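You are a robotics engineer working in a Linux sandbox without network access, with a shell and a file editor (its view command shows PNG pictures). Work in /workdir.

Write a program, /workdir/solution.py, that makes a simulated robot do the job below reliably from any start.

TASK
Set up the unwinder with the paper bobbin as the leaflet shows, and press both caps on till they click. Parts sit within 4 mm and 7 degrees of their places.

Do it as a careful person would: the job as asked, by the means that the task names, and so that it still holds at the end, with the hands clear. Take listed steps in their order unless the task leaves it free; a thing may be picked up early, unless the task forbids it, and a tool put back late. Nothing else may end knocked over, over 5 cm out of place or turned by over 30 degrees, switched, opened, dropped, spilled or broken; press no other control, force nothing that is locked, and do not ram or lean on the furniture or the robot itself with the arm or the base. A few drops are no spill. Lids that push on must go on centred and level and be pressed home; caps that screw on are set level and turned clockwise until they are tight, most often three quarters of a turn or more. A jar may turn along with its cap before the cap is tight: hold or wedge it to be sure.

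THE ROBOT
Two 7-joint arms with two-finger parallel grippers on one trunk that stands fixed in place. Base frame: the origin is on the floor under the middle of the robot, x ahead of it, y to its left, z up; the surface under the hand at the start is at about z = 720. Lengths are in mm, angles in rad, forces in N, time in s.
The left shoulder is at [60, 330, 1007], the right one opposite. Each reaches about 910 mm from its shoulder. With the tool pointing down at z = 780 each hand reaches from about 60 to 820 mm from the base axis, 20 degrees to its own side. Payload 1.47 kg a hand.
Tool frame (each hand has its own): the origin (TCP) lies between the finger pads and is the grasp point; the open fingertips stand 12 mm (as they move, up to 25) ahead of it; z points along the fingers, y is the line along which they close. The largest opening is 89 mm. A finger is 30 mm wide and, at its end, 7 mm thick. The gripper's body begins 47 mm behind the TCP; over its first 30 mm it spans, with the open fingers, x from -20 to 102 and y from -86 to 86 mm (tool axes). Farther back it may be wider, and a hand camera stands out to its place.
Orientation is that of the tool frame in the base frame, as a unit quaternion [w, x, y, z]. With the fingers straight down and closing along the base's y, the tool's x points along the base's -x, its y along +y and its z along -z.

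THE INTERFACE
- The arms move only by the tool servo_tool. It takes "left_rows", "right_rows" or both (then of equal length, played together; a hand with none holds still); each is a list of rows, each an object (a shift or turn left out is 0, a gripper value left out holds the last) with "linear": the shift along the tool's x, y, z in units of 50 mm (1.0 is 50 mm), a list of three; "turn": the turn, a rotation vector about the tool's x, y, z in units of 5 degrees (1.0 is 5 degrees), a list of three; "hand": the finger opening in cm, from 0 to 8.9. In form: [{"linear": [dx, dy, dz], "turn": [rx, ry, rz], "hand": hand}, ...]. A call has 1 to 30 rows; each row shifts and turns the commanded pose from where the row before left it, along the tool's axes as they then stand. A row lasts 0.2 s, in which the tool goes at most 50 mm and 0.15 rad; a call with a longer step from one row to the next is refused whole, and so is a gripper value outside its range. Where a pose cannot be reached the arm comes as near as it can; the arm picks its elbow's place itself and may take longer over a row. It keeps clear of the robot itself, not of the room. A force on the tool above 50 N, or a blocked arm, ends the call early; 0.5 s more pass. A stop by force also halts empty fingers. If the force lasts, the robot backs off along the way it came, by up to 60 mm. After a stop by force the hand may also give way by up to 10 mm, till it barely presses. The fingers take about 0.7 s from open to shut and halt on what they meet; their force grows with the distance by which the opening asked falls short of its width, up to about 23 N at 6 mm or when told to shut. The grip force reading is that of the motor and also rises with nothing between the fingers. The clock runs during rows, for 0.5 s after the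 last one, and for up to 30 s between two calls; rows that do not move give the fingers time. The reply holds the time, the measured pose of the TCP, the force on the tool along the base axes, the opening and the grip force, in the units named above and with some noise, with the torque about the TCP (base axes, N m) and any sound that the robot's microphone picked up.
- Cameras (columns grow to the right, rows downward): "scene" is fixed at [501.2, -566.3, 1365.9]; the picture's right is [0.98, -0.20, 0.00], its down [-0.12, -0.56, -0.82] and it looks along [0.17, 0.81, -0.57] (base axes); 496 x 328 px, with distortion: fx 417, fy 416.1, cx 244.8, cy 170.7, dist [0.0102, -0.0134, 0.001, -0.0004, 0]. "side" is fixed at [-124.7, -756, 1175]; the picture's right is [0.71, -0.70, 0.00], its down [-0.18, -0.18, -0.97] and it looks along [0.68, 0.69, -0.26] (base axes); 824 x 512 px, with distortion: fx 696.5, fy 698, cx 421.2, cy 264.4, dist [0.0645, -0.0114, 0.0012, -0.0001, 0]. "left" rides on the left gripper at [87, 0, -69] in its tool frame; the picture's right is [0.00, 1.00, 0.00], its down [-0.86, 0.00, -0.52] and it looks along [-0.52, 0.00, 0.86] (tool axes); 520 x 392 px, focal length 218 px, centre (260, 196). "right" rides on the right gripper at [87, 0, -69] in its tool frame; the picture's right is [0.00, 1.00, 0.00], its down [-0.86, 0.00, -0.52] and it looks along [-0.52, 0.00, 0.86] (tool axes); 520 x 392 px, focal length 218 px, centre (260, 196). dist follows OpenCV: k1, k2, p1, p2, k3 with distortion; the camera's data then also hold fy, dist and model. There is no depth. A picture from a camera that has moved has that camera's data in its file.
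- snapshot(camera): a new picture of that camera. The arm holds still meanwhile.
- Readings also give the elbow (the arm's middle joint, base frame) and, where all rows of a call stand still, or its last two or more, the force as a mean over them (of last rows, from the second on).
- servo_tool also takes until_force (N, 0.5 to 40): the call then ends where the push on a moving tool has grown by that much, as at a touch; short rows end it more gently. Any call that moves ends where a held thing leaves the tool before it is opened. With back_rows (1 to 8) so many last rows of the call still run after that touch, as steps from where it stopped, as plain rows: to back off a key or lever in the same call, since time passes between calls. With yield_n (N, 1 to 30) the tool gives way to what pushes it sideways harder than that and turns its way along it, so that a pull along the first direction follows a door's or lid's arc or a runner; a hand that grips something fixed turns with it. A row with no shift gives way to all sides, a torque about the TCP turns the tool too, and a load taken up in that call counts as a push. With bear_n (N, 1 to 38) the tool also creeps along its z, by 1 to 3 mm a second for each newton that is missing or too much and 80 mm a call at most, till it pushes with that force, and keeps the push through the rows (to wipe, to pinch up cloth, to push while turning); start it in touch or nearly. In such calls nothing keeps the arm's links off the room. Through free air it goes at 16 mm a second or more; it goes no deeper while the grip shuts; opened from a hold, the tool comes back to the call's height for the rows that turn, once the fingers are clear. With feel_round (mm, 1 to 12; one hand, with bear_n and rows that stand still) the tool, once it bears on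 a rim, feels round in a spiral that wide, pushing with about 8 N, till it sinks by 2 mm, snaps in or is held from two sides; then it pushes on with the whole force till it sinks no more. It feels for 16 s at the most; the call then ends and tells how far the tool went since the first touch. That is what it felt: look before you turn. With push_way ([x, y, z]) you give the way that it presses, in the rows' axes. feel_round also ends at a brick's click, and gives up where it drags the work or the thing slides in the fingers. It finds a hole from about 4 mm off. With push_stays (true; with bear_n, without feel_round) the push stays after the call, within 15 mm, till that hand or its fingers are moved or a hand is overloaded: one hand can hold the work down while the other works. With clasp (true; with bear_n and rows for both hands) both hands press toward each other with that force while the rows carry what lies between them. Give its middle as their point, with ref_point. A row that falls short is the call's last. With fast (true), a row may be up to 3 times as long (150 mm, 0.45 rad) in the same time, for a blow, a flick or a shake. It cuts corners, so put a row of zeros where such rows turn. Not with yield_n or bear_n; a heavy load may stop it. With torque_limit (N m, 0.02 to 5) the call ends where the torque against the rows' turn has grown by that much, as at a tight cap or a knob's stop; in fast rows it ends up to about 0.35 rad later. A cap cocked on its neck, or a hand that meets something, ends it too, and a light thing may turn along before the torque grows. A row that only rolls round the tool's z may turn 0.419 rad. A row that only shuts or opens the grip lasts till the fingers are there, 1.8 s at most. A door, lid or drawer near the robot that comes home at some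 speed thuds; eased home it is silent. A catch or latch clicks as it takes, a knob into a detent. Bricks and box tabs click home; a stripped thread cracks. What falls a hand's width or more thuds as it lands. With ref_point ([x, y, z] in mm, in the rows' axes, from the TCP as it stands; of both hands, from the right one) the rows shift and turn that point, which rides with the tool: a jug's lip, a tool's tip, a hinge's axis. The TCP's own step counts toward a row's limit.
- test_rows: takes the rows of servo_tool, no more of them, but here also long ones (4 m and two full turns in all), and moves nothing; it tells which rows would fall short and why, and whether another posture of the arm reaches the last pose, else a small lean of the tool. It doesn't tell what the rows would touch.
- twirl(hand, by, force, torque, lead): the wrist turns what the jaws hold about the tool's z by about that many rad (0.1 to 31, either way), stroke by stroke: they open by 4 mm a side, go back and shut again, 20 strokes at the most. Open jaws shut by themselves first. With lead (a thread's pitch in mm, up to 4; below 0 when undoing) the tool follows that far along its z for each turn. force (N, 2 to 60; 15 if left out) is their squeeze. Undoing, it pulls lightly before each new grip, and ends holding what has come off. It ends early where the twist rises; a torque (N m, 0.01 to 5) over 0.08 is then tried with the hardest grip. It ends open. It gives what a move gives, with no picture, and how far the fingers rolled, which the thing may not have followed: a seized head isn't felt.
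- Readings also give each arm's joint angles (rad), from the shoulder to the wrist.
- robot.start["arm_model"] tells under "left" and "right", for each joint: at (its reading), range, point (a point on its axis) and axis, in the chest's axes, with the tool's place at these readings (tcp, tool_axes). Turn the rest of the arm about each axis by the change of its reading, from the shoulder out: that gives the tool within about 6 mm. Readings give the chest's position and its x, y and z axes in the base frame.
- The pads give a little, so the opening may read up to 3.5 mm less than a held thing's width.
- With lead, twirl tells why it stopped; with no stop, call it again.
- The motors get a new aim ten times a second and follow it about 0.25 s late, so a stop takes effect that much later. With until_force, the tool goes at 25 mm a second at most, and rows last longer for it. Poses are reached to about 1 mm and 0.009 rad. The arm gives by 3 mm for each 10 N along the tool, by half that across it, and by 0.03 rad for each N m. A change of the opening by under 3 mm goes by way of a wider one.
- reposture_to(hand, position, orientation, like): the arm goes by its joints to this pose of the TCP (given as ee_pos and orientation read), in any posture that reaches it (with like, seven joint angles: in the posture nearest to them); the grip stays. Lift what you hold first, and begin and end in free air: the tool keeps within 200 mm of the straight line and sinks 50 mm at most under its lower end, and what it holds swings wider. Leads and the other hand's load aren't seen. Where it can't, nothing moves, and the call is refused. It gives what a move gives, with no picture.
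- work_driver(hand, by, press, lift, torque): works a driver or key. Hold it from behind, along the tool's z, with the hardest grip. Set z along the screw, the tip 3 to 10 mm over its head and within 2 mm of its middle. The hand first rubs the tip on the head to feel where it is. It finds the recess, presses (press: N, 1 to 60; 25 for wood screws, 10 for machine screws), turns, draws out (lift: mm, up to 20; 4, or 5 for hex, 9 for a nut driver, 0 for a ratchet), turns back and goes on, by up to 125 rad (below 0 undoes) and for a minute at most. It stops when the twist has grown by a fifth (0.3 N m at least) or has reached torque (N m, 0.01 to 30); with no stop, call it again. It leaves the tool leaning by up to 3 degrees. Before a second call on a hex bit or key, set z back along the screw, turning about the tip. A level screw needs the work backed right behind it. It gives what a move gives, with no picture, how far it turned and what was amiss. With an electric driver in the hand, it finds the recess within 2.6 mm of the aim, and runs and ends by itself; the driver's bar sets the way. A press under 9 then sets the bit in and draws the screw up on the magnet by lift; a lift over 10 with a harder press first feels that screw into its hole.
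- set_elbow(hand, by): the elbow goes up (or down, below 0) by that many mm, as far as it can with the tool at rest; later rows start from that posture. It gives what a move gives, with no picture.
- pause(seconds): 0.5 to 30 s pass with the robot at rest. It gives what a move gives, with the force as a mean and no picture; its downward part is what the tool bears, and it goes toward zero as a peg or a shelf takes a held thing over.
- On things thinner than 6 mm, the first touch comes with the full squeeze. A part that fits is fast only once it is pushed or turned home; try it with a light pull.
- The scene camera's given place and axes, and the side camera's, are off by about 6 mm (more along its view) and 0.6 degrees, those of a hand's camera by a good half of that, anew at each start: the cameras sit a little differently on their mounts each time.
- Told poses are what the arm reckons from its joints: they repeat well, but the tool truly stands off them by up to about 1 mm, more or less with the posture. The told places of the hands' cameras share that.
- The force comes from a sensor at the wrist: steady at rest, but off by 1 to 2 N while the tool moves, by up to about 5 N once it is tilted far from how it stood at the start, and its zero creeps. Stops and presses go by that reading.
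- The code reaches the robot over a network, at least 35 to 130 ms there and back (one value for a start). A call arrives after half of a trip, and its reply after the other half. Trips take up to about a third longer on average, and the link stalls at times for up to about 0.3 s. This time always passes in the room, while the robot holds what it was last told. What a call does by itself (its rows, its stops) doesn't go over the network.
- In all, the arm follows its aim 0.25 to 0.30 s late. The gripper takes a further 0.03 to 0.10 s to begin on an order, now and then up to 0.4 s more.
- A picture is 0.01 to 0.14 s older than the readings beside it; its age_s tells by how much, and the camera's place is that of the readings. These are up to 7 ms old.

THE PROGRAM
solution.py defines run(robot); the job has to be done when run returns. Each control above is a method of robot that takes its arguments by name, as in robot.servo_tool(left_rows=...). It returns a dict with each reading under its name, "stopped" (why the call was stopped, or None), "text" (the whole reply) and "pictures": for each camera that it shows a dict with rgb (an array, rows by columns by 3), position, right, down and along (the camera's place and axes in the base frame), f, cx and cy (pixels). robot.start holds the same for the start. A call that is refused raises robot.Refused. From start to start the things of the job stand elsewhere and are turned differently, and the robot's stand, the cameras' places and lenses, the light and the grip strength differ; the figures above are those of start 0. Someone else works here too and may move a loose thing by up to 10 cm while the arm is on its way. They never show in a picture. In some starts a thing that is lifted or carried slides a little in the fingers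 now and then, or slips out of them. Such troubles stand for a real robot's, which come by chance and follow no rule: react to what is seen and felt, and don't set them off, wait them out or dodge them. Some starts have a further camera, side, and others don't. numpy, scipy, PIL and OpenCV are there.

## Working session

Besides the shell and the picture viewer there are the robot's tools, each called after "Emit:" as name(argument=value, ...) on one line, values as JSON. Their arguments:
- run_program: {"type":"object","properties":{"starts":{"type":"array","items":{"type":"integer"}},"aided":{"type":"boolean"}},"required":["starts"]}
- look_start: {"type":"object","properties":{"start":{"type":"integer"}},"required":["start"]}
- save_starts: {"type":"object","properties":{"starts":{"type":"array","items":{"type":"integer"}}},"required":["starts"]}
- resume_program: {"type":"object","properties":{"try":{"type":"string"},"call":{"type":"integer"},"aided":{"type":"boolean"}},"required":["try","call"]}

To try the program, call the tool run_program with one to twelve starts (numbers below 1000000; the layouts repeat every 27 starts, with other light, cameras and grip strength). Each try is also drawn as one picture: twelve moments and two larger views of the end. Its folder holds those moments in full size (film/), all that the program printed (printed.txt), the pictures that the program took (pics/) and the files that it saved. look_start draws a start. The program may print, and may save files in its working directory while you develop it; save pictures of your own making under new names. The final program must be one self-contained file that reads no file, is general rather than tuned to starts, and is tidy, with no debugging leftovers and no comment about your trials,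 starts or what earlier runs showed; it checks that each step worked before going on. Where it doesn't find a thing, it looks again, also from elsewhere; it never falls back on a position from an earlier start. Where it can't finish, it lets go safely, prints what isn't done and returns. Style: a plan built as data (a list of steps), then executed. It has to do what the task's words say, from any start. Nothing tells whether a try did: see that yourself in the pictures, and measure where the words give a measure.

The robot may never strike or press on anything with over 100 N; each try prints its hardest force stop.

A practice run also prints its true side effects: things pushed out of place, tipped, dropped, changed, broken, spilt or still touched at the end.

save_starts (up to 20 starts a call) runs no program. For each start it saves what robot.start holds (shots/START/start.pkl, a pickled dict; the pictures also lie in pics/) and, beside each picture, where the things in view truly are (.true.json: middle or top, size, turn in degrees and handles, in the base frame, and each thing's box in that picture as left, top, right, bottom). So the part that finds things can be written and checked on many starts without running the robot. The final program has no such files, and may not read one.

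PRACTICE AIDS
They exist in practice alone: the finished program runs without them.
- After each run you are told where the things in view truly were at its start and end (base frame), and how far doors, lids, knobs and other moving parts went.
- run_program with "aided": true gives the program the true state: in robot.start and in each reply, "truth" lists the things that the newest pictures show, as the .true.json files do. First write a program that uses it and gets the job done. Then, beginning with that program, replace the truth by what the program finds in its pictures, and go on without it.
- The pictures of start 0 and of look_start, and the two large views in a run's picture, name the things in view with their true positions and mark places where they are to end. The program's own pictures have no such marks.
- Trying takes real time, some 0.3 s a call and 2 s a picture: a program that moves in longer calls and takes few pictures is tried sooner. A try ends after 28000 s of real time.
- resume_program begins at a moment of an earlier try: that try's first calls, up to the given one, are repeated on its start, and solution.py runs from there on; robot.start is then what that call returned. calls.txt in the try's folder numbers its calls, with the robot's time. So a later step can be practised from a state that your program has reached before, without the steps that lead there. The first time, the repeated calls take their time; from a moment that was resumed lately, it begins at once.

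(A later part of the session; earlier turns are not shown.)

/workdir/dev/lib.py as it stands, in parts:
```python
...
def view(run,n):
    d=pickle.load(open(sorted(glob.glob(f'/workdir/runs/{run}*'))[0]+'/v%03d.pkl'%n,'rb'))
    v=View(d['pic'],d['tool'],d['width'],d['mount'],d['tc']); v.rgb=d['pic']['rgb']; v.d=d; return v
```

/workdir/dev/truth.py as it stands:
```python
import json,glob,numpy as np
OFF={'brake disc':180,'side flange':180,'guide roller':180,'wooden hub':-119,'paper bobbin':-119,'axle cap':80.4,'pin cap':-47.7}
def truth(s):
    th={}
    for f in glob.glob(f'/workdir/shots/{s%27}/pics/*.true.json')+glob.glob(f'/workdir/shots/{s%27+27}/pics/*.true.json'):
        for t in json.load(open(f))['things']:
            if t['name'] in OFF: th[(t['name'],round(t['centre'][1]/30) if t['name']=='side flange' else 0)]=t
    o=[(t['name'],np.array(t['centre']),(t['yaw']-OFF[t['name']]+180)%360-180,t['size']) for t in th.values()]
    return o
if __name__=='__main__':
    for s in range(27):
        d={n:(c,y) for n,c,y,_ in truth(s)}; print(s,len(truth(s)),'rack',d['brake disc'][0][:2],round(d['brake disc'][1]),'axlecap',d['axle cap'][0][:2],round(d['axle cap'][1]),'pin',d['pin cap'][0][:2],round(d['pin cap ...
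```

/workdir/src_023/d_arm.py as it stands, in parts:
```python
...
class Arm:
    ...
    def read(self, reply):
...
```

Emit:
run_program(starts=[129,128,126,0,130,131,132,133], aided=true)

```text
start 129: the program ran to its end; ended at 1172 s after 642 calls; force stops 0; side effects: none; picture: runs/026_start129/film.png
truly, at the start (base frame, mm): brake disc middle [609.0, 328.0, 752.0], turned 178.0 degrees; side flange middle [705.0, 360.0, 787.0], turned 178.0 degrees; wooden hub middle [687.0, -113.0, 746.0], turned -141.0 degrees; paper bobbin middle [805.0, -167.0, 777.0], turned -141.0 degrees; side flange middle [703.0, 290.0, 787.0], turned 178.0 degrees; guide roller middle [554.0, 330.0, 740.0], turned 178.0 degrees; axle cap middle [707.0, -209.0, 742.0], turned 59.0 degrees; pin cap middle [647.0, -183.0, 738.0], turned -69.0 degrees; flange rack middle [654.0, 326.0, 739.0], turned -92.0 degrees
truly, at the end (base frame, mm): brake disc middle [705.0, 51.0, 824.0], turned 0.0 degrees; side flange middle [705.0, -12.0, 825.0], turned 0.0 degrees; wooden hub middle [705.0, 15.0, 825.0], turned 0.0 degrees; paper bobbin middle [705.0, 16.0, 823.0], turned 0.0 degrees; side flange middle [705.0, 42.0, 825.0], turned 0.0 degrees; guide roller middle [613.0, 15.0, 782.0], turned 180.0 degrees; axle cap middle [705.0, -28.0, 825.0], turned 0.0 degrees; pin cap middle [613.0, -25.0, 782.0], turned 0.0 degrees; flange rack middle [654.0, 326.0, 739.0], turned -92.0 degrees
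truly, parts that move: brown mailer left inner wall turns from 90 (shut) to 0 (open) degrees: 0 at the start, 0 to 0 on the way, 0 at the end
side flange: dropped on purpose
side flange: it slipped out of the fingers
side flange: it slipped out of the fingers
side flange: the left arm was stopped in row 3 (left hand): the arm was blocked (forearm on something outside); the commanded pose is now the measured one
side flange: the fingers met something on their way to it
side flange: the left arm was stopped in row 18 (left hand): the arm was blocked; the commanded pose is now the measured one
side flange: it slipped out of the fingers
side flange: the left arm was stopped in row 7 (left hand): the arm was blocked (forearm on something outside); the commanded pose is now the measured one
guide roller: dropped on purpose

start 128: the program ran to its end; ended at 809 s after 472 calls; force stops 0; side effects: none; picture: runs/026_start128/film.png
truly, at the start (base frame, mm): brake disc middle [615.0, 432.0, 752.0], turned -178.0 degrees; side flange middle [708.0, 470.0, 787.0], turned -178.0 degrees; wooden hub middle [616.0, 39.0, 746.0], turned -140.0 degrees; paper bobbin middle [735.0, -13.0, 777.0], turned -140.0 degrees; side flange middle [711.0, 401.0, 787.0], turned -178.0 degrees; guide roller middle [560.0, 430.0, 740.0], turned -178.0 degrees; axle cap middle [637.0, -57.0, 742.0], turned 60.0 degrees; pin cap middle [577.0, -32.0, 738.0], turned -68.0 degrees; flange rack middle [660.0, 434.0, 739.0], turned -88.0 degrees; bobbin cradle middle [673.0, -21.0, 730.0], turned -111.0 degrees
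truly, at the end (base frame, mm): brake disc middle [705.0, 202.0, 825.0], turned -180.0 degrees; side flange middle [810.0, 117.0, 724.0], turned 58.0 degrees; wooden hub middle [705.0, 165.0, 824.0], turned 0.0 degrees; paper bobbin middle [705.0, 166.0, 823.0], turned 0.0 degrees; side flange middle [705.0, 193.0, 825.0], turned 0.0 degrees; guide roller middle [560.0, 430.0, 740.0], turned 0.0 degrees; axle cap middle [731.0, 150.0, 729.0], turned 150.0 degrees; pin cap middle [582.0, -25.0, 739.0], turned -22.0 degrees; orange packet middle [655.0, -400.0, 728.0], turned -6.0 degrees; flange rack middle [660.0, 434.0, 739.0], turned -88.0 degrees
truly, parts that move: brown mailer left inner wall turns from 90 (shut) to 0 (open) degrees: 0 at the start, 0 to 0 on the way, 0 at the end; brown mailer left wall top turns from 90 (shut) to 0 (open) degrees: 0 at the start, 0 to 0 on the way, 0 at the end
brake disc: it slipped out of the fingers
side flange: it slipped out of the fingers
axle cap: dropped on purpose
axle cap: the fingers met something on their way to it
axle cap: the fingers met something on their way to it
axle cap: the fingers met something on their way to it
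Stopped: the axle cap lies where no hand can take it. Not put on: axle cap, guide roller, pin cap.

start 126: the program ran to its end; ended at 1594 s after 894 calls; force stops 0; side effects: none; picture: runs/026_start126/film.png
truly, at the start (base frame, mm): brake disc middle [627.0, 246.0, 752.0], turned -175.0 degrees; side flange middle [719.0, 290.0, 787.0], turned -175.0 degrees; wooden hub middle [611.0, -190.0, 746.0], turned -113.0 degrees; paper bobbin middle [741.0, -183.0, 777.0], turned -113.0 degrees; side flange middle [725.0, 220.0, 787.0], turned -175.0 degrees; guide roller middle [573.0, 241.0, 740.0], turned -175.0 degrees; axle cap middle [673.0, -265.0, 742.0], turned 87.0 degrees; pin cap middle [608.0, -270.0, 738.0], turned -42.0 degrees; brown mailer left front ear middle [566.0, -697.0, 721.0], turned to -0.0 degrees (shut 90.0, open 0.0); brown mailer front wall middle [565.0, -800.0, 721.0], turned to 0.0 degrees (shut 90.0, open 0.0); brown mailer left wall top middle [645.0, -658.0, 721.0], turned to 0.0 degrees (shut 90.0, open 0.0); brown mailer left outer wall middle [645.0, -689.0, 721.0], turned to -0.0 degrees (shut 90.0, open 0.0); brown mailer left inner wall middle [645.0, -628.0, 721.0], turned to 0.0 degrees (shut 90.0, open 0.0); brown mailer middle [645.0, -800.0, 721.0], turned -90.0 degrees; orange packet middle [655.0, -500.0, 728.0], turned -6.0 degrees; brown mailer right front ear middle [566.0, -903.0, 721.0], turned to -0.0 degrees (shut 90.0, open 0.0)
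truly, at the end (base frame, mm): brake disc middle [705.0, 101.0, 824.0], turned 0.0 degrees; side flange middle [705.0, 38.0, 825.0], turned 0.0 degrees; wooden hub middle [705.0, 65.0, 824.0], turned 180.0 degrees; paper bobbin middle [705.0, 66.0, 823.0], turned 0.0 degrees; side flange middle [705.0, 92.0, 825.0], turned 0.0 degrees; guide roller middle [573.0, 241.0, 740.0], turned -80.0 degrees; axle cap middle [734.0, 105.0, 737.0], turned 154.0 degrees; pin cap middle [609.0, -271.0, 739.0], turned 3.0 degrees; flange rack middle [672.0, 250.0, 739.0], turned -85.0 degrees
truly, parts that move: brown mailer left front ear turns from 90 (shut) to 0 (open) degrees: -0 at the start, -0 to -0 on the way, -0 at the end; brown mailer front wall turns from 90 (shut) to 0 (open) degrees: 0 at the start, 0 to 0 on the way, 0 at the end; brown mailer left wall top turns from 90 (shut) to 0 (open) degrees: 0 at the start, 0 to 0 on the way, 0 at the end; brown mailer left outer wall turns from 90 (shut) to 0 (open) degrees: -0 at the start, -0 to -0 on the way, -0 at the end; brown mailer left inner wall turns from 90 (shut) to 0 (open) degrees: 0 at the start, 0 to 0 on the way, 0 at the end; brown mailer right front ear turns from 90 (shut) to 0 (open) degrees: -0 at the start, -0 to -0 on the way, -0 at the end; brown mailer left back ear turns from 90 (shut) to 0 (open) degrees: 0 at the start, 0 to 0 on the way, 0 at the end; brown mailer left lid wing turns from 90 (shut) to 0 (open) degrees: 0 at the start, 0 to 0 on the way, 0 at the end
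wooden hub: dropped on purpose
axle cap: it is not between the fingers
axle cap: dropped on purpose
Stopped: the axle cap was not found. Not put on: axle cap, guide roller, pin cap.

start 0: the program ran to its end; ended at 1603 s after 837 calls; force stops 0; side effects: none; picture: runs/026_start0/film.png
truly, at the start (base frame, mm): brake disc middle [686.0, 424.0, 752.0], turned 151.0 degrees; side flange middle [786.0, 409.0, 787.0], turned 151.0 degrees; wooden hub middle [584.0, -6.0, 746.0], turned -107.0 degrees; paper bobbin middle [712.0, 15.0, 777.0], turned -107.0 degrees; side flange middle [752.0, 347.0, 787.0], turned 151.0 degrees; guide roller middle [638.0, 451.0, 740.0], turned 151.0 degrees; axle cap middle [654.0, -75.0, 742.0], turned 93.0 degrees; pin cap middle [590.0, -87.0, 738.0], turned -36.0 degrees; bobbin cradle middle [665.0, -26.0, 730.0], turned -78.0 degrees
truly, at the end (base frame, mm): brake disc middle [705.0, 152.0, 824.0], turned 180.0 degrees; side flange middle [705.0, 89.0, 825.0], turned 180.0 degrees; wooden hub middle [705.0, 116.0, 824.0], turned -180.0 degrees; paper bobbin middle [705.0, 116.0, 823.0], turned 0.0 degrees; side flange middle [705.0, 143.0, 825.0], turned -180.0 degrees; guide roller middle [613.0, 115.0, 782.0], turned 0.0 degrees; axle cap middle [705.0, 72.0, 825.0], turned -180.0 degrees; pin cap middle [613.0, 75.0, 782.0], turned 0.0 degrees; orange packet middle [655.0, -450.0, 728.0], turned -6.0 degrees
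truly, parts that move: brown mailer left inner wall turns from 90 (shut) to 0 (open) degrees: 0 at the start, 0 to 0 on the way, 0 at the end; brown mailer left wall top turns from 90 (shut) to 0 (open) degrees: 0 at the start, 0 to 0 on the way, 0 at the end; brown mailer left outer wall turns from 90 (shut) to 0 (open) degrees: -0 at the start, -0 to -0 on the way, -0 at the end; brown mailer left back ear turns from 90 (shut) to 0 (open) degrees: 0 at the start, 0 to 0 on the way, 0 at the end; brown mailer left front ear turns from 90 (shut) to 0 (open) degrees: -0 at the start, -0 to -0 on the way, -0 at the end
brake disc: dropped on purpose
brake disc: the fingers met something on their way to it
brake disc: the fingers met something on their way to it
brake disc: the fingers met something on their way to it
brake disc: the fingers met something on their way to it
brake disc: the fingers met something on their way to it
brake disc: the fingers met something on their way to it
side flange: dropped on purpose
paper bobbin: dropped on purpose
axle cap: dropped on purpose

start 130: the program ran to its end; ended at 2369 s after 1242 calls; force stops 0; side effects: none; picture: runs/026_start130/film.png
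truly, at the start (base frame, mm): brake disc middle [650.0, 365.0, 752.0], turned 177.0 degrees; side flange middle [747.0, 396.0, 787.0], turned 177.0 degrees; wooden hub middle [664.0, 6.0, 746.0], turned -116.0 degrees; paper bobbin middle [794.0, 6.0, 777.0], turned -116.0 degrees; side flange middle [743.0, 326.0, 787.0], turned 177.0 degrees; guide roller middle [595.0, 368.0, 740.0], turned 177.0 degrees; axle cap middle [722.0, -73.0, 742.0], turned 84.0 degrees; pin cap middle [657.0, -75.0, 738.0], turned -45.0 degrees
truly, at the end (base frame, mm): brake disc middle [705.0, 201.0, 824.0], turned 0.0 degrees; side flange middle [747.0, 396.0, 787.0], turned -123.0 degrees; wooden hub middle [705.0, 165.0, 825.0], turned 0.0 degrees; paper bobbin middle [675.0, 27.0, 754.0], turned 48.0 degrees; side flange middle [705.0, 192.0, 825.0], turned 0.0 degrees; guide roller middle [595.0, 368.0, 740.0], turned -119.0 degrees; axle cap middle [722.0, -73.0, 743.0], turned 4.0 degrees; pin cap middle [657.0, -75.0, 739.0], turned 0.0 degrees; orange packet middle [655.0, -400.0, 728.0], turned -6.0 degrees
truly, parts that move: brown mailer left inner wall turns from 90 (shut) to 0 (open) degrees: 0 at the start, 0 to 0 on the way, 0 at the end; brown mailer left back ear turns from 90 (shut) to 0 (open) degrees: 0 at the start, 0 to 0 on the way, 0 at the end; brown mailer left outer wall turns from 90 (shut) to 0 (open) degrees: -0 at the start, -0 to -0 on the way, -0 at the end; brown mailer left lid wing turns from 90 (shut) to 0 (open) degrees: 0 at the start, 0 to 0 on the way, 0 at the end; brown mailer left front ear turns from 90 (shut) to 0 (open) degrees: -0 at the start, -0 to -0 on the way, -0 at the end; brown mailer left wall top turns from 90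 (shut) to 0 (open) degrees: 0 at the start, 0 to 0 on the way, 0 at the end
paper bobbin: dropped on purpose
Stopped: the paper bobbin could not be put on. Not put on: paper bobbin, side flange, axle cap, guide roller, pin cap.

start 131: the program ran to its end; ended at 1094 s after 594 calls; force stops 0; side effects: none; picture: runs/026_start131/film.png
truly, at the start (base frame, mm): brake disc middle [661.0, 404.0, 752.0], turned -154.0 degrees; side flange middle [731.0, 477.0, 787.0], turned -154.0 degrees; wooden hub middle [586.0, -46.0, 746.0], turned -132.0 degrees; paper bobbin middle [711.0, -83.0, 777.0], turned -132.0 degrees; side flange middle [762.0, 414.0, 787.0], turned -154.0 degrees; guide roller middle [611.0, 380.0, 740.0], turned -154.0 degrees; axle cap middle [620.0, -138.0, 742.0], turned 67.0 degrees; pin cap middle [557.0, -121.0, 738.0], turned -61.0 degrees
truly, at the end (base frame, mm): brake disc middle [705.0, 201.0, 824.0], turned 180.0 degrees; side flange middle [705.0, 138.0, 825.0], turned 180.0 degrees; wooden hub middle [705.0, 165.0, 824.0], turned 0.0 degrees; paper bobbin middle [705.0, 166.0, 823.0], turned 180.0 degrees; side flange middle [705.0, 192.0, 825.0], turned -180.0 degrees; guide roller middle [613.0, 165.0, 782.0], turned 0.0 degrees; axle cap middle [705.0, 122.0, 825.0], turned 180.0 degrees; pin cap middle [613.0, 125.0, 782.0], turned 180.0 degrees; orange packet middle [655.0, -400.0, 728.0], turned -6.0 degrees
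truly, parts that move: brown mailer left inner wall turns from 90 (shut) to 0 (open) degrees: 0 at the start, 0 to 0 on the way, 0 at the end; brown mailer left wall top turns from 90 (shut) to 0 (open) degrees: 0 at the start, 0 to 0 on the way, 0 at the end; brown mailer left outer wall turns from 90 (shut) to 0 (open) degrees: -0 at the start, -0 to -0 on the way, -0 at the end; brown mailer left back ear turns from 90 (shut) to 0 (open) degrees: 0 at the start, 0 to 0 on the way, 0 at the end
brake disc: dropped on purpose
paper bobbin: dropped on purpose
axle cap: dropped on purpose
guide roller: dropped on purpose
pin cap: dropped on purpose

start 132: the program ran to its end; ended at 2901 s after 1464 calls; force stops 1, the hardest at 50 N; side effects: none; picture: runs/026_start132/film.png
truly, at the start (base frame, mm): brake disc middle [628.0, 253.0, 752.0], turned -167.0 degrees; side flange middle [713.0, 308.0, 787.0], turned -167.0 degrees; wooden hub middle [602.0, -137.0, 746.0], turned -100.0 degrees; paper bobbin middle [727.0, -100.0, 777.0], turned -100.0 degrees; side flange middle [729.0, 240.0, 787.0], turned -167.0 degrees; guide roller middle [575.0, 240.0, 740.0], turned -167.0 degrees; axle cap middle [680.0, -196.0, 742.0], turned 100.0 degrees; pin cap middle [618.0, -216.0, 738.0], turned -29.0 degrees; flange rack middle [672.0, 263.0, 739.0], turned -77.0 degrees
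truly, at the end (base frame, mm): brake disc middle [705.0, 51.0, 824.0], turned 0.0 degrees; side flange middle [723.0, 156.0, 729.0], turned 104.0 degrees; wooden hub middle [705.0, 15.0, 825.0], turned 0.0 degrees; paper bobbin middle [705.0, 16.0, 823.0], turned -180.0 degrees; side flange middle [705.0, 42.0, 825.0], turned 0.0 degrees; guide roller middle [587.0, 247.0, 740.0], turned -163.0 degrees; axle cap middle [680.0, -196.0, 743.0], turned 21.0 degrees; pin cap middle [618.0, -216.0, 739.0], turned 17.0 degrees; flange rack middle [683.0, 276.0, 739.0], turned -74.0 degrees
truly, parts that move: brown mailer left inner wall turns from 90 (shut) to 0 (open) degrees: 0 at the start, 0 to 0 on the way, 0 at the end; brown mailer left wall top turns from 90 (shut) to 0 (open) degrees: 0 at the start, 0 to 0 on the way, 0 at the end; brown mailer left outer wall turns from 90 (shut) to 0 (open) degrees: -0 at the start, -0 to -0 on the way, -0 at the end; brown mailer left back ear turns from 90 (shut) to 0 (open) degrees: 0 at the start, 0 to 0 on the way, 0 at the end; brown mailer left front ear turns from 90 (shut) to 0 (open) degrees: -0 at the start, -0 to -0 on the way, -0 at the end; brown mailer left lid wing turns from 90 (shut) to 0 (open) degrees: 0 at the start, 0 to 0 on the way, 0 at the end
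side flange: dropped on purpose
side flange: the fingers met something on their way to it
paper bobbin: dropped on purpose
side flange: dropped on purpose
side flange: the fingers met something on their way to it
side flange: the fingers met something on their way to it
side flange: the fingers met something on their way to it
side flange: the left arm did not get where it was sent
side flange: the left arm did not get where it was sent
side flange: the fingers met something on their way to it
side flange: the fingers met something on their way to it
side flange: the fingers met something on their way to it
side flange: the fingers met something on their way to it
side flange: the fingers met something on their way to it
Stopped: the side flange could not be put on. Not put on: side flange, axle cap, guide roller, pin cap.

start 133: the program ran to its end; ended at 311 s after 184 calls; force stops 0; side effects: unw hub on the floor; picture: runs/026_start133/film.png
truly, at the start (base frame, mm): brake disc middle [694.0, 485.0, 752.0], turned 149.0 degrees; side flange middle [794.0, 466.0, 787.0], turned 149.0 degrees; wooden hub middle [695.0, 49.0, 746.0], turned -137.0 degrees; paper bobbin middle [817.0, 3.0, 777.0], turned -137.0 degrees; side flange middle [758.0, 406.0, 787.0], turned 149.0 degrees; guide roller middle [647.0, 513.0, 740.0], turned 149.0 degrees; axle cap middle [722.0, -46.0, 742.0], turned 63.0 degrees; pin cap middle [660.0, -24.0, 738.0], turned -66.0 degrees; bobbin cradle middle [755.0, -8.0, 730.0], turned -108.0 degrees
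truly, at the end (base frame, mm): brake disc middle [705.0, 201.0, 825.0], turned 180.0 degrees; side flange middle [794.0, 466.0, 788.0], turned 129.0 degrees; wooden hub middle [467.0, -1064.0, 18.0], turned 38.0 degrees; paper bobbin middle [818.0, 2.0, 778.0], turned 162.0 degrees; side flange middle [705.0, 192.0, 825.0], turned 0.0 degrees; guide roller middle [647.0, 513.0, 740.0], turned -130.0 degrees; axle cap middle [721.0, -48.0, 742.0], turned 65.0 degrees; pin cap middle [660.0, -25.0, 739.0], turned -21.0 degrees; orange packet middle [655.0, -400.0, 728.0], turned -6.0 degrees
truly, parts that move: brown mailer left inner wall turns from 90 (shut) to 0 (open) degrees: 0 at the start, 0 to 0 on the way, 0 at the end; brown mailer left wall top turns from 90 (shut) to 0 (open) degrees: 0 at the start, 0 to 0 on the way, 0 at the end; brown mailer left outer wall turns from 90 (shut) to 0 (open) degrees: -0 at the start, -0 to -0 on the way, -0 at the end; brown mailer left front ear turns from 90 (shut) to 0 (open) degrees: -0 at the start, -0 to -0 on the way, -0 at the end; brown mailer left back ear turns from 90 (shut) to 0 (open) degrees: 0 at the start, 0 to 0 on the way, 0 at the end
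wooden hub: dropped on purpose
Stopped: the wooden hub was not found. Not put on: wooden hub, paper bobbin, side flange, axle cap, guide roller, pin cap.
```

```bash
cd /workdir && W=200 dev/lg 026_start130 | sed -n '/DROP/,$p' | head -40
```

```text
 222.6 DROP paper bobbin 0 3
 223.8 TROUBLE dropped on purpose
 223.8 route 0.0 45.0
 229.3 seated paper bobbin [-0.1 -8.7  0. ] [0.2 0.  0.4] 0.0
 234.8 seated paper bobbin [-0.2 -2.1 -0.1] [14.6  0.   0.9] 0.0
 240.4 seated paper bobbin [  0.2 -66.3   0.1] [-14.   0.   1.] 0.05
 246.0   cand paper bobbin (([675.2,  25.5, 753.3, -28.1,  84.1]), 0.85)
 278.4 examine paper bobbin 4 [676.5  24.4 755.8 -23.7  84.1] 0.62 true [-0.8 -1.8  1.4] 174 
 292.9 spots -300 53 8
 298.8 hover paper bobbin right [  0.6 -42.3   8.4] 0.0 [674.7  25.  753.7 -27.5  83.9] [-1.9  0.6 -2.1] [-0.4  0.  -0. ] 0.64 true [ 0.1  0.3 -0.3] (0, 0, 0)
 306.7 gripped 32.0 34.58 [ 0.1  0.2 -0.4]
 310.1 route 1.57 52.76
 315.9 in hand [ 1.4  0.  -8. ] [13.2  0.  -0.7] 0.01 true [-15.8 199.1 -41.3]
 322.4 down [ 0.2 -0.2 -5. ] [-0.4  0.1  0. ]
 352.5 examine paper bobbin 4 [ 675.  -144.1  770.2   79.6    0. ] 0.0 true [166.3  30.7 -16.2] 174 
 358.6   cand paper bobbin (([656.2, -26.2, 777. ,  98.1,  17.6]), 0.21) (([ 676.2, -101. ,  777.8,    1.9,   27.1]), 0.14) (([649.1, -70.4, 774.1, -88.6,  -0. ]), 0.13)
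 387.4 examine paper bobbin 4 [674.8  25.4 753.3 -26.5  85.5] 0.68 true [-0.2  0.6 -0.4] 174 
 399.8 spots -300 53 8
 405.8 hover paper bobbin right [ -0.5 -42.9   5.1] 0.0 [674.7  25.2 754.  -24.3  84.4] [-0.1 -0.2  0.6] [1.1 0.  0.2] 0.67 true [-0.3  0.  -0.1] (0, 0, 0)
 413.9 gripped 32.0 34.58 [ 0.5  0.  -0.2]
 417.4 route 1.04 52.76
 423.2 in hand [ 1.4 -0.  -9.4] [22.1 -0.  -0.2] 0.01 true [-16.2 198.6 -41.7]
 429.7 down [-0.3  0.5 -4.7] [-0.3  0.1  0.4]
 459.6 examine paper bobbin 4 [ 671.2 -142.8  770.1   89.9    0. ] 0.0 true [167.8  -3.4 -16.1] 174 
 465.8   cand paper bobbin (([656.8, -25.2, 776.2,  98.9,  17. ]), 0.22) (([649.5, -70.2, 774.2, -88.6,  -0. ]), 0.14) (([ 644.4, -377.2,  778.4,  173.8,   25.1]), 0.08)
 494.8 examine paper bobbin 4 [674.9  25.7 753.7 -24.   84.6] 0.67 true [ 0.7  0.2 -0.1] 174 
 507.3 spots -300 53 8
 513.4 hover paper bobbin right [  0.8 -42.5   7.9] 0.0 [674.6  25.2 753.9 -25.1  84.7] [-0.3 -0.5  0.2] [-0.   0.  -0.1] 0.63 true [ 0.2  0.1 -0.4] (0, 0, 0)
 521.3 gripped 32.0 34.58 [ 0.5  0.3 -0.2]
 524.7 route 0.79 52.76
 530.5 in hand [ 1.1  0.  -9.8] [19.6 -0.   0. ] 0.02 true [-17.1 198.6 -41.2]
 536.6 down [ 0.3  0.1 -5.3] [-0.3  0.3  0. ]
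 566.5 examine paper bobbin 4 [ 671.8 -142.9  770.1   88.1    0. ] 0.0 true [167.9   2.5 -16.1] 174 
 572.5   cand paper bobbin (([656.2, -26. , 777.2,  97.9,  17. ]), 0.2) (([ 676.6, -101.5,  776.4,    1.3,   25.7]), 0.15) (([649.5, -70.4, 774.1, -88.5,  -0. ]), 0.13)
 601.6 examine paper bobbin 4 [674.8  25.6 753.8 -24.3  84.8] 0.67 true [-0.7  0.2  0.1] 174 
 614.0 spots -300 53 8
 620.0 hover paper bobbin right [  0.7 -42.6   7.6] 0.0 [674.7  25.2 753.8 -27.5  84.4] [-0.1 -0.4  0. ] [ 0.5 -0.  -0.1] 0.65 true [-0.3  0.2  0.2] (0, 0, 0)
 628.1 gripped 31.6 34.58 [ 0.2  0.  -0.5]
 631.5 route 1.3 52.76
 637.3 in hand [ 0.8  0.  -8.8] [15.   0.  -0.5] 0.01 true [-16.1 199.3 -40.6]
```

```bash
cd /workdir && W=190 dev/lg 026_start132 | awk '/DROP side/{n++} n>=2' | grep -v 'seated\|cand' | head -70
```

```text
 960.1 DROP side flange 11 26
 965.4    . l [ 686.9  108.  1011.9] F [ 0.2 -0.5 -1.1] w 18.5  heard: thud
 965.4 TROUBLE dropped on purpose
 965.4 route 0.0 45.21
1019.6 examine side flange 4 [723.1 149.7 732.2 -49.3  90. ] 0.69 true [-0.1 -2.2 -0.2] 175 
1036.9 spots -30 0 8
1040.0 spots 240 22 8
1046.9 hover side flange left [  0.5 -45.    0.7] 0.0 [722.8 150.1 729.5   7.5  85.4] [-0.3  0.4 -2.8] [-4.3 -0.1  1.6] 0.68 true [0.2 0.5 0.1] (0, 0, 0)
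1053.8 TROUBLE the fingers met something on their way to it
1084.8 examine side flange 4 [723.2 149.7 732.2 -60.   90. ] 0.7 true [-0.2 -2.2 -0.3] 175 
1101.0 spots -30 0 8
1104.1 spots 240 23 8
1111.1 hover side flange left [ -7.8 -44.3 -10. ] 0.0 [723.1 150.4 729.9  -0.4  84.7] [-0.2  0.7 -2.3] [-5.2  0.  -0.7] 0.61 true [-0.1  0.1  0.4] (0, 0, 0)
1117.6 TROUBLE the fingers met something on their way to it
1149.1 examine side flange 4 [723.3 150.2 732.3 -23.3  90. ] 0.69 true [-0.1 -2.3  0.3] 175 
1167.0 spots -30 0 8
1171.7 spots 240 22 8
1178.2 hover side flange left [  5.3 -44.7   6.7] 0.0 [723.  150.1 729.6  -0.3  84.9] [-0.3 -0.1 -2.7] [-4.5 -0.1  2.5] 0.69 true [0.  0.4 0.1] (0, 0, 0)
1186.8 gripped 52.1 54.43 [ 1.1 -0.2 -3.8]
1190.4 route 8.1 52.76
1196.2 in hand [0.8 0.  0.7] [21.4 -0.   0.2] 0.0 true [  72.3 -246.3  -75.1]
1203.3 down [-0.  -0.3 -5.9] [-1.5 -0.3 -0.8]
1229.3 examine side flange 3 [652.5 396.6 779.9 180.   -0. ] 0.0 true [-70.6 246.6 -49.9] 175 
1265.4 examine side flange 4 [723.2 150.6 731.4 -16.2  84.2] 0.69 true [-0.3 -1.5  0.4] 175 
1282.7 spots -30 0 8
1286.0 spots 240 22 8
1292.9 hover side flange left [ -9.2 -43.3  -3.8] 0.0 [723.2 150.5 730.2  -3.5  85. ] [-0.  -0.1 -1.2] [0.1 0.  1.4] 0.64 true [-0.3 -0.3  0.4] (0, 0, 0)
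1300.9 TROUBLE the fingers met something on their way to it
1330.4 examine side flange 4 [723.  150.4 732.3 -23.   90. ] 0.69 true [ 0.2 -2.3  0.4] 175 
1347.1 spots -30 0 8
1350.3 spots 240 21 8
1356.6 hover side flange left [  5.5 -44.7   7. ] 0.0 [722.9 150.4 730.    2.1  85. ] [-0.1 -0.  -2.3] [-4.6 -0.1  2. ] 0.71 true [ 0.2 -0.1  0.3] (0, 0, 0)
1364.8 gripped 52.5 54.43 [ 1.9 -0.4 -1.5]
1368.4 route 9.04 52.76
1374.2 in hand [0.9 0.  1.2] [20.7 -0.   0.1] 0.0 true [  71.4 -246.9  -76.2]
1381.6 down [ 0.7  0.  -4.8] [-1.1  0.1 -0.4]
1400.8 refused
1411.6 examine side flange 3 [ 648.4  395.4  779.9 -179.3   -0. ] 0.0 true [-71.7 246.3 -50.9] 175 
1447.7 examine side flange 4 [723.1 150.3 732.3 -11.6  90. ] 0.66 true [ 0.  -3.3  0.3] 175 
1466.2 spots -30 0 7
1469.5 spots 240 22 7
1476.3 hover side flange left [ -1.2 -45.   -1.6] 0.0 [722.8 150.6 729.5   5.7  85.3] [-0.2  0.3 -2.8] [-4.2 -0.1  2.1] 0.72 true [ 0.4 -0.6  0.5] (0, 0, 0)
1486.2 gripped 52.1 54.43 [ 1.9 -0.6 -3.7]
1489.7 route 7.93 52.76
1492.5 not arrived [ 16.8 -97.2  47.3] [ -9.7 -35.3  57.1]
1495.4 TROUBLE the left arm did not get where it was sent
1495.4 route 0.0 148.63
1499.2 in hand [2.6 0.  1.6] [-11.6  -0.   -0.4] 0.22 true [ 1.  25.4  1.2]
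1506.5 down [ 1.4 -0.9 -2.2] [ 0.2 -0.9 -0.7]
1542.3 examine side flange 4 [723.  150.9 732.2 158.9 -90. ] 0.67 true [ 0.   3.2 -0.1] 175 
1561.2 spots -30 0 8
1564.5 spots 240 20 8
1571.7 hover side flange left [  6.9 -44.5   8.9] 0.0 [723.1 151.  729.9   6.7  84.9] [ 0.   0.2 -2.3] [4.8 0.1 1.6] 0.72 true [ 0.1  0.9 -0. ] (0, 0, 0)
1581.2 gripped 52.1 54.43 [ 1.9 -0.1 -2.3]
1584.8 route 7.81 52.76
1590.7 in hand [-0.3  0.   1.3] [24.1 -0.   0.3] 0.0 true [  31.1 -266.2  -76.8]
1598.2 down [ 0.1  0.6 -4.8] [-1.2  0.3 -0.8]
1620.4 refused
1625.7 examine side flange 3 [692.9 417.5 779.9   1.    0. ] 0.0 true [  25.4 -267.   -50.9] 175 
1662.7 examine side flange 4 [723.3 150.9 730.9 -16.1  86. ] 0.64 true [-0.2 -1.9  0.3] 175 
1681.0 spots -30 0 7
1684.2 spots 240 20 7
1690.3 hover side flange left [  7.7 -42.4  15.4] 0.0 [723.1 151.1 730.1   6.   85.1] [-0.2  0.2 -0.8] [1.8 0.  0.7] 0.68 true [ 0.  -1.1  0.1] (0, 0, 0)
1698.9 gripped 52.1 54.43 [ 1.8 -0.2 -1.6]
1702.4 route 8.88 52.76
1708.2 in hand [1.  0.  0.1] [23.5 -0.   0.1] 0.0 true [  31.5 -265.8  -76.8]
1716.1 down [-0.6 -0.4 -4.9] [-1.5  0.8 -0.5]
1743.2 examine side flange 3 [ 691.3  417.8  779.9 -179.6   -0. ] 0.0 true [-29.6 267.1 -50.9] 175 
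1781.1 examine side flange 4 [723.1 151.3 732.2 -32.   90. ] 0.7 true [-0.  -3.2  0.3] 175 
1799.9 spots -30 0 7
```

```bash
cd /workdir && W=120 dev/lg 026_start130 298 323; W=120 dev/lg 026_start132 1178 1204; grep -l 'gripped.* 34.58\|gripped.* 54.43' runs/02[2-6]*/log.txt; for f in runs/02[2-6]*/log.txt; do grep -A3 'gripped.* 34.58\|gripped.* 54.43' $f | sed 's/ j \[[^]]*\]//' | awk -v f=$f '/gripped/{g=$0;n=0;next} /\. [lr]/{n++; if(n==2) print substr(f,6,12), g, "|", $0}' | cut -c1-150 | head -3; done
```

```text
 298.8    . r [621.3  60.6 844.9] F [ 0.   0.6 -0.4] w 50.7  
 298.8    view 40
 298.8 hover paper bobbin right [  0.6 -42.3   8.4] 0.0 [674.7  25.  753.7 -27.5  83.9] [-1.9  0.6 -2.1] [-0.4  0.  -0. 
 300.4    . r [637.   61.7 824.6] F [-0.3  0.4 -0.3] w 50.7  
 304.4    . r [666.8  61.7 791.5] F [ 0.3  0.5 -0.2] w 50.7  
 305.7    . r [666.8  61.7 791.7] F [ 0.3  0.4 -0.4] w 50.7  
 306.7    . r [666.8  61.5 791.7] F [ 0.2  0.2 -0.1] w 32.0  
 306.7 gripped 32.0 34.58 [ 0.1  0.2 -0.4]
 308.5    . r [666.5  62.  806. ] F [ 0.1  0.4 -0.4] w 31.6  
 310.1    . r [666.8  62.1 836.5] F [ 0.   0.4 -0.4] w 31.6  
 310.1 route 1.57 52.76
 315.9    . r [ 725.5 -214.8  801.2] F [-0.5  0.4  0. ] w 31.6  
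 315.9    view 41
 315.9 in hand [ 1.4  0.  -8. ] [13.2  0.  -0.7] 0.01 true [-15.8 199.1 -41.3]
 319.4    . r [ 725.5 -214.8  786.6] F [-0.6  0.1  0.2] w 31.6  
 322.4    . r [ 725.8 -215.   771.2] F [-0.4  0.1  0. ] w 31.6  
 322.4 down [ 0.2 -0.2 -5. ] [-0.4  0.1  0. ]
1178.2    . l [666.4 177.7 809. ] F [-0.3 -1.4 -0.4] w 60.1  
1178.2    view 141
1178.2 hover side flange left [  5.3 -44.7   6.7] 0.0 [723.  150.1 729.6  -0.3  84.9] [-0.3 -0.1 -2.7] [-4.5 -0.1  2.5] 
1180.3    . l [683.6 184.8 786.6] F [ 0.2 -1.1 -0.6] w 60.1  
1184.5    . l [714.  185.6 756.9] F [ 0.  -1.5  0.3] w 60.1 FELT e row's line, as far along as the tool got 
1185.8    . l [713.1 185.7 757.8] F [-0.2 -1.2 -0.1] w 60.1  
1186.8    . l [713.1 185.7 757.8] F [-0.1 -1.3 -0.5] w 52.1  
1186.8 gripped 52.1 54.43 [ 1.1 -0.2 -3.8]
1188.7    . l [713.4 185.3 772.7] F [ 0.  -1.5 -0.6] w 52.1  
1190.4    . l [713.2 185.8 802.5] F [ 0.2 -1.3 -0.7] w 52.1  
1190.4 route 8.1 52.76
1196.2    . l [684.5 365.4 810.2] F [-1.4 -0.3 -0.7] w 52.1  
1196.2    view 142
1196.2 in hand [0.8 0.  0.7] [21.4 -0.   0.2] 0.0 true [  72.3 -246.3  -75.1]
1200.2    . l [684.8 364.9 795.3] F [-1.4 -0.3 -0.8] w 52.1  
1203.3    . l [684.7 365.2 780.1] F [-1.5 -0.3 -0.8] w 52.1  
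1203.3 down [-0.  -0.3 -5.9] [-1.5 -0.3 -0.8]
runs/023_start5/log.txt
runs/026_start129/log.txt
runs/026_start130/log.txt
runs/026_start132/log.txt
023_start5/l  145.8 gripped 0.0 54.43 [ 2.8  0.2 -2.3] |  148.2    . r [684.9 -80.5 760. ] F [ 0.5 -0.3 -0.4] w 0.0  
023_start5/l  344.4 gripped 52.5 54.43 [-0.   0.2 -0.6] |  348.0    . r [688.1 -90.6 798.2] F [ 0.6 -0.4 -0.9] w 52.5  
023_start5/l  430.4 gripped 51.6 54.43 [ 0.9 -0.5 -0.8] |  433.9    . r [ 647.2 -110.3  804.8] F [-0.7  0.8 -1.8] w 50.8  
026_start129  399.3 gripped 53.3 54.43 [ 0.7  0.3 -0.9] |  402.0    . l [675.4 461.2 763.8] F [-1.5 -0.4  0.1] w 51.4  
026_start129  462.0 gripped 52.9 54.43 [ 0.6 -0.2 -0.5] |  464.6    . l [671.6 450.4 763.8] F [-1.3 -0.2  0. ] w 51.1  
026_start129  524.8 gripped 52.9 54.43 [ 0.4  0.4 -0.1] |  528.2    . l [671.2 438.7 802.9] F [-0.4 -0.4 -0.1] w 51.4  
026_start130  306.7 gripped 32.0 34.58 [ 0.1  0.2 -0.4] |  310.1    . r [666.8  62.1 836.5] F [ 0.   0.4 -0.4] w 31.6  
026_start130  413.9 gripped 32.0 34.58 [ 0.5  0.  -0.2] |  417.4    . r [667.8  62.2 837.3] F [ 0.1  0.1 -0.3] w 32.0  
026_start130  521.3 gripped 32.0 34.58 [ 0.5  0.3 -0.2] |  524.7    . r [666.6  61.4 837.5] F [-0.1  0.9 -0.3] w 31.2  
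026_start132  308.9 gripped 52.8 54.43 [ 0.2 -0.6 -0.4] |  312.4    . r [803.6 -28.1 801.9] F [-0.6  0.  -0.2] w 51.5  
026_start132  436.6 gripped 52.5 54.43 [ 0.2 -0.1 -0.1] |  440.2    . r [805.2 -27.1 803.1] F [-1.  -0.4 -0.8] w 52.5  
026_start132  633.2 gripped 52.5 54.43 [ 0.6 -0.2 -0.1] |  637.9    . r [791.2 -77.8 813.7] F [-1.  -0.1 -0.8] w 52.5  
```

```bash
cd /workdir && grep -n 'view' runs/026_start130/log.txt | awk '$2>290 && $2<320'; grep -n 'view' runs/026_start132/log.txt | awk '$2>1170 && $2<1200'; python3 - <<'EOF'
exec(open('/workdir/dev/lib.py').read())
import re
def vn(run,t):
    return [int(m.group(2)) for m in re.finditer(r'^ *([\d.]+) +view (\d+)',open(f'/workdir/runs/{run}/log.txt').read(),re.M) if abs(float(m.group(1))-t)<0.05][0]
a=vn('026_start130',298.8); b=vn('026_start132',1178.2)
ims=[view('026_start130',k).rgb for k in (a-3,a-1,a)],[view('026_start132',k).rgb for k in (b-4,b-1,b)]
Image.fromarray(np.vstack([np.hstack(r) for r in ims])).save('m1.png')
EOF
```

```text
223: 292.9    view 38
227: 296.8    view 39
229: 298.8    view 40
240: 315.9    view 41
```

View /workdir/m1.png

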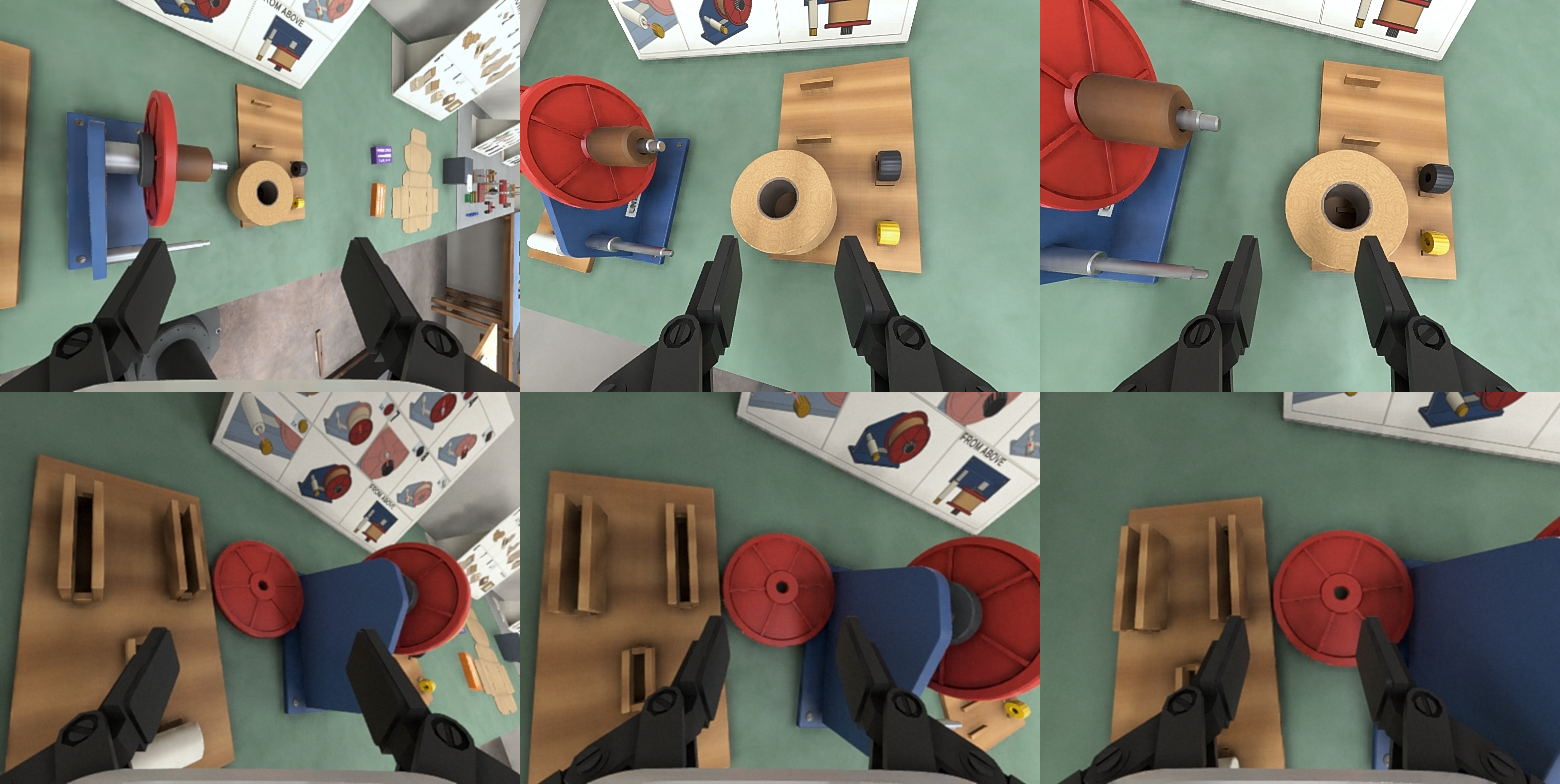

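```bash
cd /workdir && for f in runs/0*/log.txt; do grep -A3 'gripped [0-9.]* 3[1-4]\.[0-9][0-9]' $f | sed 's/ j \[[^]]*\]//' | awk -v f=$f '/gripped/{g=$0;n=0;next} /\. [lr]/{n++; if(n==2) print substr(f,6,12), g, "|", $0}' | cut -c1-150 | head -3; done; echo; W=190 dev/lg 026_start129 | grep -v 'seated\|cand' | sed -n '/DROP/,/hover wooden/p' | head -70
```

```text
026_start130  306.7 gripped 32.0 34.58 [ 0.1  0.2 -0.4] |  310.1    . r [666.8  62.1 836.5] F [ 0.   0.4 -0.4] w 31.6  
026_start130  413.9 gripped 32.0 34.58 [ 0.5  0.  -0.2] |  417.4    . r [667.8  62.2 837.3] F [ 0.1  0.1 -0.3] w 32.0  
026_start130  521.3 gripped 32.0 34.58 [ 0.5  0.3 -0.2] |  524.7    . r [666.6  61.4 837.5] F [-0.1  0.9 -0.3] w 31.2  

 318.6 DROP side flange 3 27
 322.1 TROUBLE dropped on purpose
 322.1 route 0.0 44.9
 370.8 examine side flange 4 [705.7 442.3 729.8   2.   86. ] 0.59 true [-0.3 -0.8  0.7] 4 
 383.6 spots 240 12 6
 391.0 hover side flange left [ 31.8 -27.4  53.1] 0.0 [705.2 442.1 729.5  10.9  85.8] [-0.6 -0.1 -0.3] [0.4 0.  0.5] 0.56 true [-0.  -0.5  0.2] (0, 0, 0)
 399.3 gripped 53.3 54.43 [ 0.7  0.3 -0.9]
 400.8    . l [675.2 461.4 764. ] F [-2.   0.3  0.6] w 51.4 stopped in row 5 (left hand): the held thing left the tool; the commanded pose is now the measured one 
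 402.0 TROUBLE it slipped out of the fingers
 431.9 examine side flange 4 [705.5 441.9 730.    1.3  85.7] 0.59 true [-0.5 -1.  -0.2] 4 
 445.6 spots 240 12 6
 453.1 hover side flange left [ 38.5 -14.2  71.9] 0.0 [705.1 441.7 730.1   6.7  85.8] [-0.4 -0.2  0.1] [0.1 0.  0.4] 0.52 true [-0.2 -1.1 -0.4] (0, 0, 0)
 462.0 gripped 52.9 54.43 [ 0.6 -0.2 -0.5]
 463.4    . l [671.6 450.6 764.1] F [-1.1 -0.2  0.7] w 51.1 stopped in row 4 (left hand): the held thing left the tool; the commanded pose is now the measured one 
 464.6 TROUBLE it slipped out of the fingers
 494.0 examine side flange 4 [704.9 442.  729.5   2.7  86.4] 0.56 true [-0.9 -0.5 -0.3] 4 
 509.2 spots 240 13 6
 516.7 hover side flange left [41.3  2.  92.7] 0.0 [704.3 442.2 729.7   6.6  85.4] [-0.6  0.2  0.2] [-1.  -0.   0.1] 0.45 true [-0.4 -0.8  0. ] (0, 0, 0)
 524.8 gripped 52.9 54.43 [ 0.4  0.4 -0.1]
 528.2 route 7.36 52.76
 532.8 not arrived [ 1.8 -2.6  7.2] [ 0.1 -0.5 -0.4]
 532.8 in hand [-1.5  0.  -2.2] [ 5.1 -0.   0.7] 0.02 true [-77.5 107.2  13.4]
 535.4 down [ 2.  -4.3 30.3] [1.  0.6 1. ]
 537.5 TROUBLE the left arm was stopped in row 3 (left hand): the arm was blocked (forearm on something outside); the commanded pose is now the measured one
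 563.2 examine side flange 4 [694.2 171.1 779.9 -29.9   0. ] 0.0 true [  73.8 -106.5   45.1] 90 
 594.6 examine side flange 4 [702.9 442.9 729.5   4.2  86. ] 0.61 true [-0.4 -0.6  0.7] 4 
 609.7 spots 240 12 6
 616.9 hover side flange left [  7.8 -43.7  15.8] 0.0 [702.3 442.9 730.1   6.7  85.4] [-0.5  0.1  0.6] [-0.6  0.  -0.1] 0.58 true [ 0.1 -1.1  1.1] (0, 0, 0)
 624.7 TROUBLE the fingers met something on their way to it
 651.1 examine side flange 4 [703.1 442.5 729.5   2.2  86.2] 0.61 true [ 0.2 -0.6  0.4] 4 
 666.3 spots 240 12 6
 673.5 hover side flange left [ 20.8 -37.9  33.5] 0.0 [702.5 442.7 730.2  11.4  85.4] [-0.6  0.2  0.6] [-0.2 -0.   1.1] 0.55 true [ 0.8 -1.2  0.3] (0, 0, 0)
 681.6 gripped 52.2 54.43 [ 0.3 -0.  -0.5]
 685.1 route 7.52 52.76
 690.0 TROUBLE the left arm was stopped in row 18 (left hand): the arm was blocked; the commanded pose is now the measured one
 690.0 route 0.0 51.91
 694.6 in hand [-4.1 -0.   0.1] [-2.   0.   1.4] 0.3 true [ 1.8 25.8 -1. ]
 700.5 down [ 0.7  0.7 -0.4] [-1.7 -0.2  0.2]
 710.0 not arrived [ 0.1 -2.7  0.6] [-0.2 -0.1 -0.4]
 731.3 examine side flange 4 [703.4 442.8 729.6   1.5  86.2] 0.58 true [ 0.3 -0.6  0.8] 4 
 745.8 spots 240 12 6
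 753.2 hover side flange left [ 25.9 -46.4  33.2] 0.0 [703.1 442.9 729.4   2.1  86.1] [-0.3  0.1 -0.2] [-0.  -0.   0.1] 0.64 true [ 0.6 -0.5  0.6] (0, 0, 0)
 761.5 gripped 53.3 54.43 [0.6 0.2 0. ]
 763.0    . l [678.8 469.1 764.2] F [-2.6 -0.3  0.4] w 52.2 stopped in row 5 (left hand): the held thing left the tool; the commanded pose is now the measured one hardest press of base, trun
 764.2 TROUBLE it slipped out of the fingers
 793.7 examine side flange 4 [703.4 443.8 729.4   0.7  86.2] 0.59 true [ 0.4 -0.5  0.7] 4 
 808.1 spots 240 12 4
 815.4 hover side flange left [ 39.3 -34.3  51.9] 0.0 [702.9 443.7 729.3   4.6  86.1] [-0.4 -0.1 -0.1] [0.1 0.  0.3] 0.63 true [ 0.6 -0.4  0.3] (0, 0, 0)
 824.0 gripped 52.9 54.43 [ 0.5 -0.1 -0.1]
 827.5 route 7.16 52.76
 832.1 in hand [ 0.8  0.  -0.6] [ 0.6 -0.  -0.6] 0.55 true [ 0.7  0.8 -1.3]
 838.4 down [0.1 0.4 0.4] [0.5 1.1 0.6]
 842.7 TROUBLE the left arm was stopped in row 7 (left hand): the arm was blocked (forearm on something outside); the commanded pose is now the measured one
 866.3 examine side flange 4 [727.1 196.5 780.2   0.5   0. ] 0.85 true [-0.1 -0.5 -0.2] 90 
 882.2 hover side flange left [  0.2 -25.    0.5] 25 [727.1 196.7 780.1   0.7   0. ] [-0.   0.2 -0.1] [0.  0.  0.1] 0.76 true [-0.1 -0.7 -0.1] (0, 0, 0)
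 891.0 gripped 9.2 9 [0.2 0.  0.1]
 894.5 in hand [0.4 0.1 0.9] [-0.2 -0.  -0.6] 0.86 true [-0.3 -0.4 -0.5]
 894.5 route 139.85 139.01
 904.0 in hand [-1.1 -0.2 -0.8] [ 0.   0.  -0.2] 0.89 true [-2.1 -0.6 -2.3]
 908.9 enter -84.8 [0. 0. 0.] 5 7.57 [-1.3  0.5 -0.7]
 910.0 slide side flange 6 -0.13 [-1.3 -1.1 -0.5]
 912.3 not arrived [ 0.  -1.9  1.9] [ 0.2 -0.   0.1]
 927.3 push [-0.8 -0.3 -0.8]
 942.9 hover axle cap right [   0.    -0.  -108.5] 25 [ 707.3 -208.5  742.8  -23.5    0. ] [ 1.6 -0.4 -0. ] [-0.  0. -5.] 0.58 true [-0.1 -0.5 -0.8] (0, 0, 0)
 942.9 hollow [0.062, 0.018]
 951.4 gripped 28.9 30.0 [ 0.  -0.2 -0.3]
 954.9 in hand [ 0.1  0.  -0.2] [-0. -0.  0.] 0.81 true [ 0.2 -0.4 -0.4]
 954.9 route 0.27 0.0
 958.4 in hand [ 0.1  0.  -0.2] [-0. -0.  0.] 0.53 true [ 0.2 -0.1 -0.5]
 962.8 enter -84.8 [0. 0. 0.] 5 6.7 [-0.8  0.1 -1.8]
```

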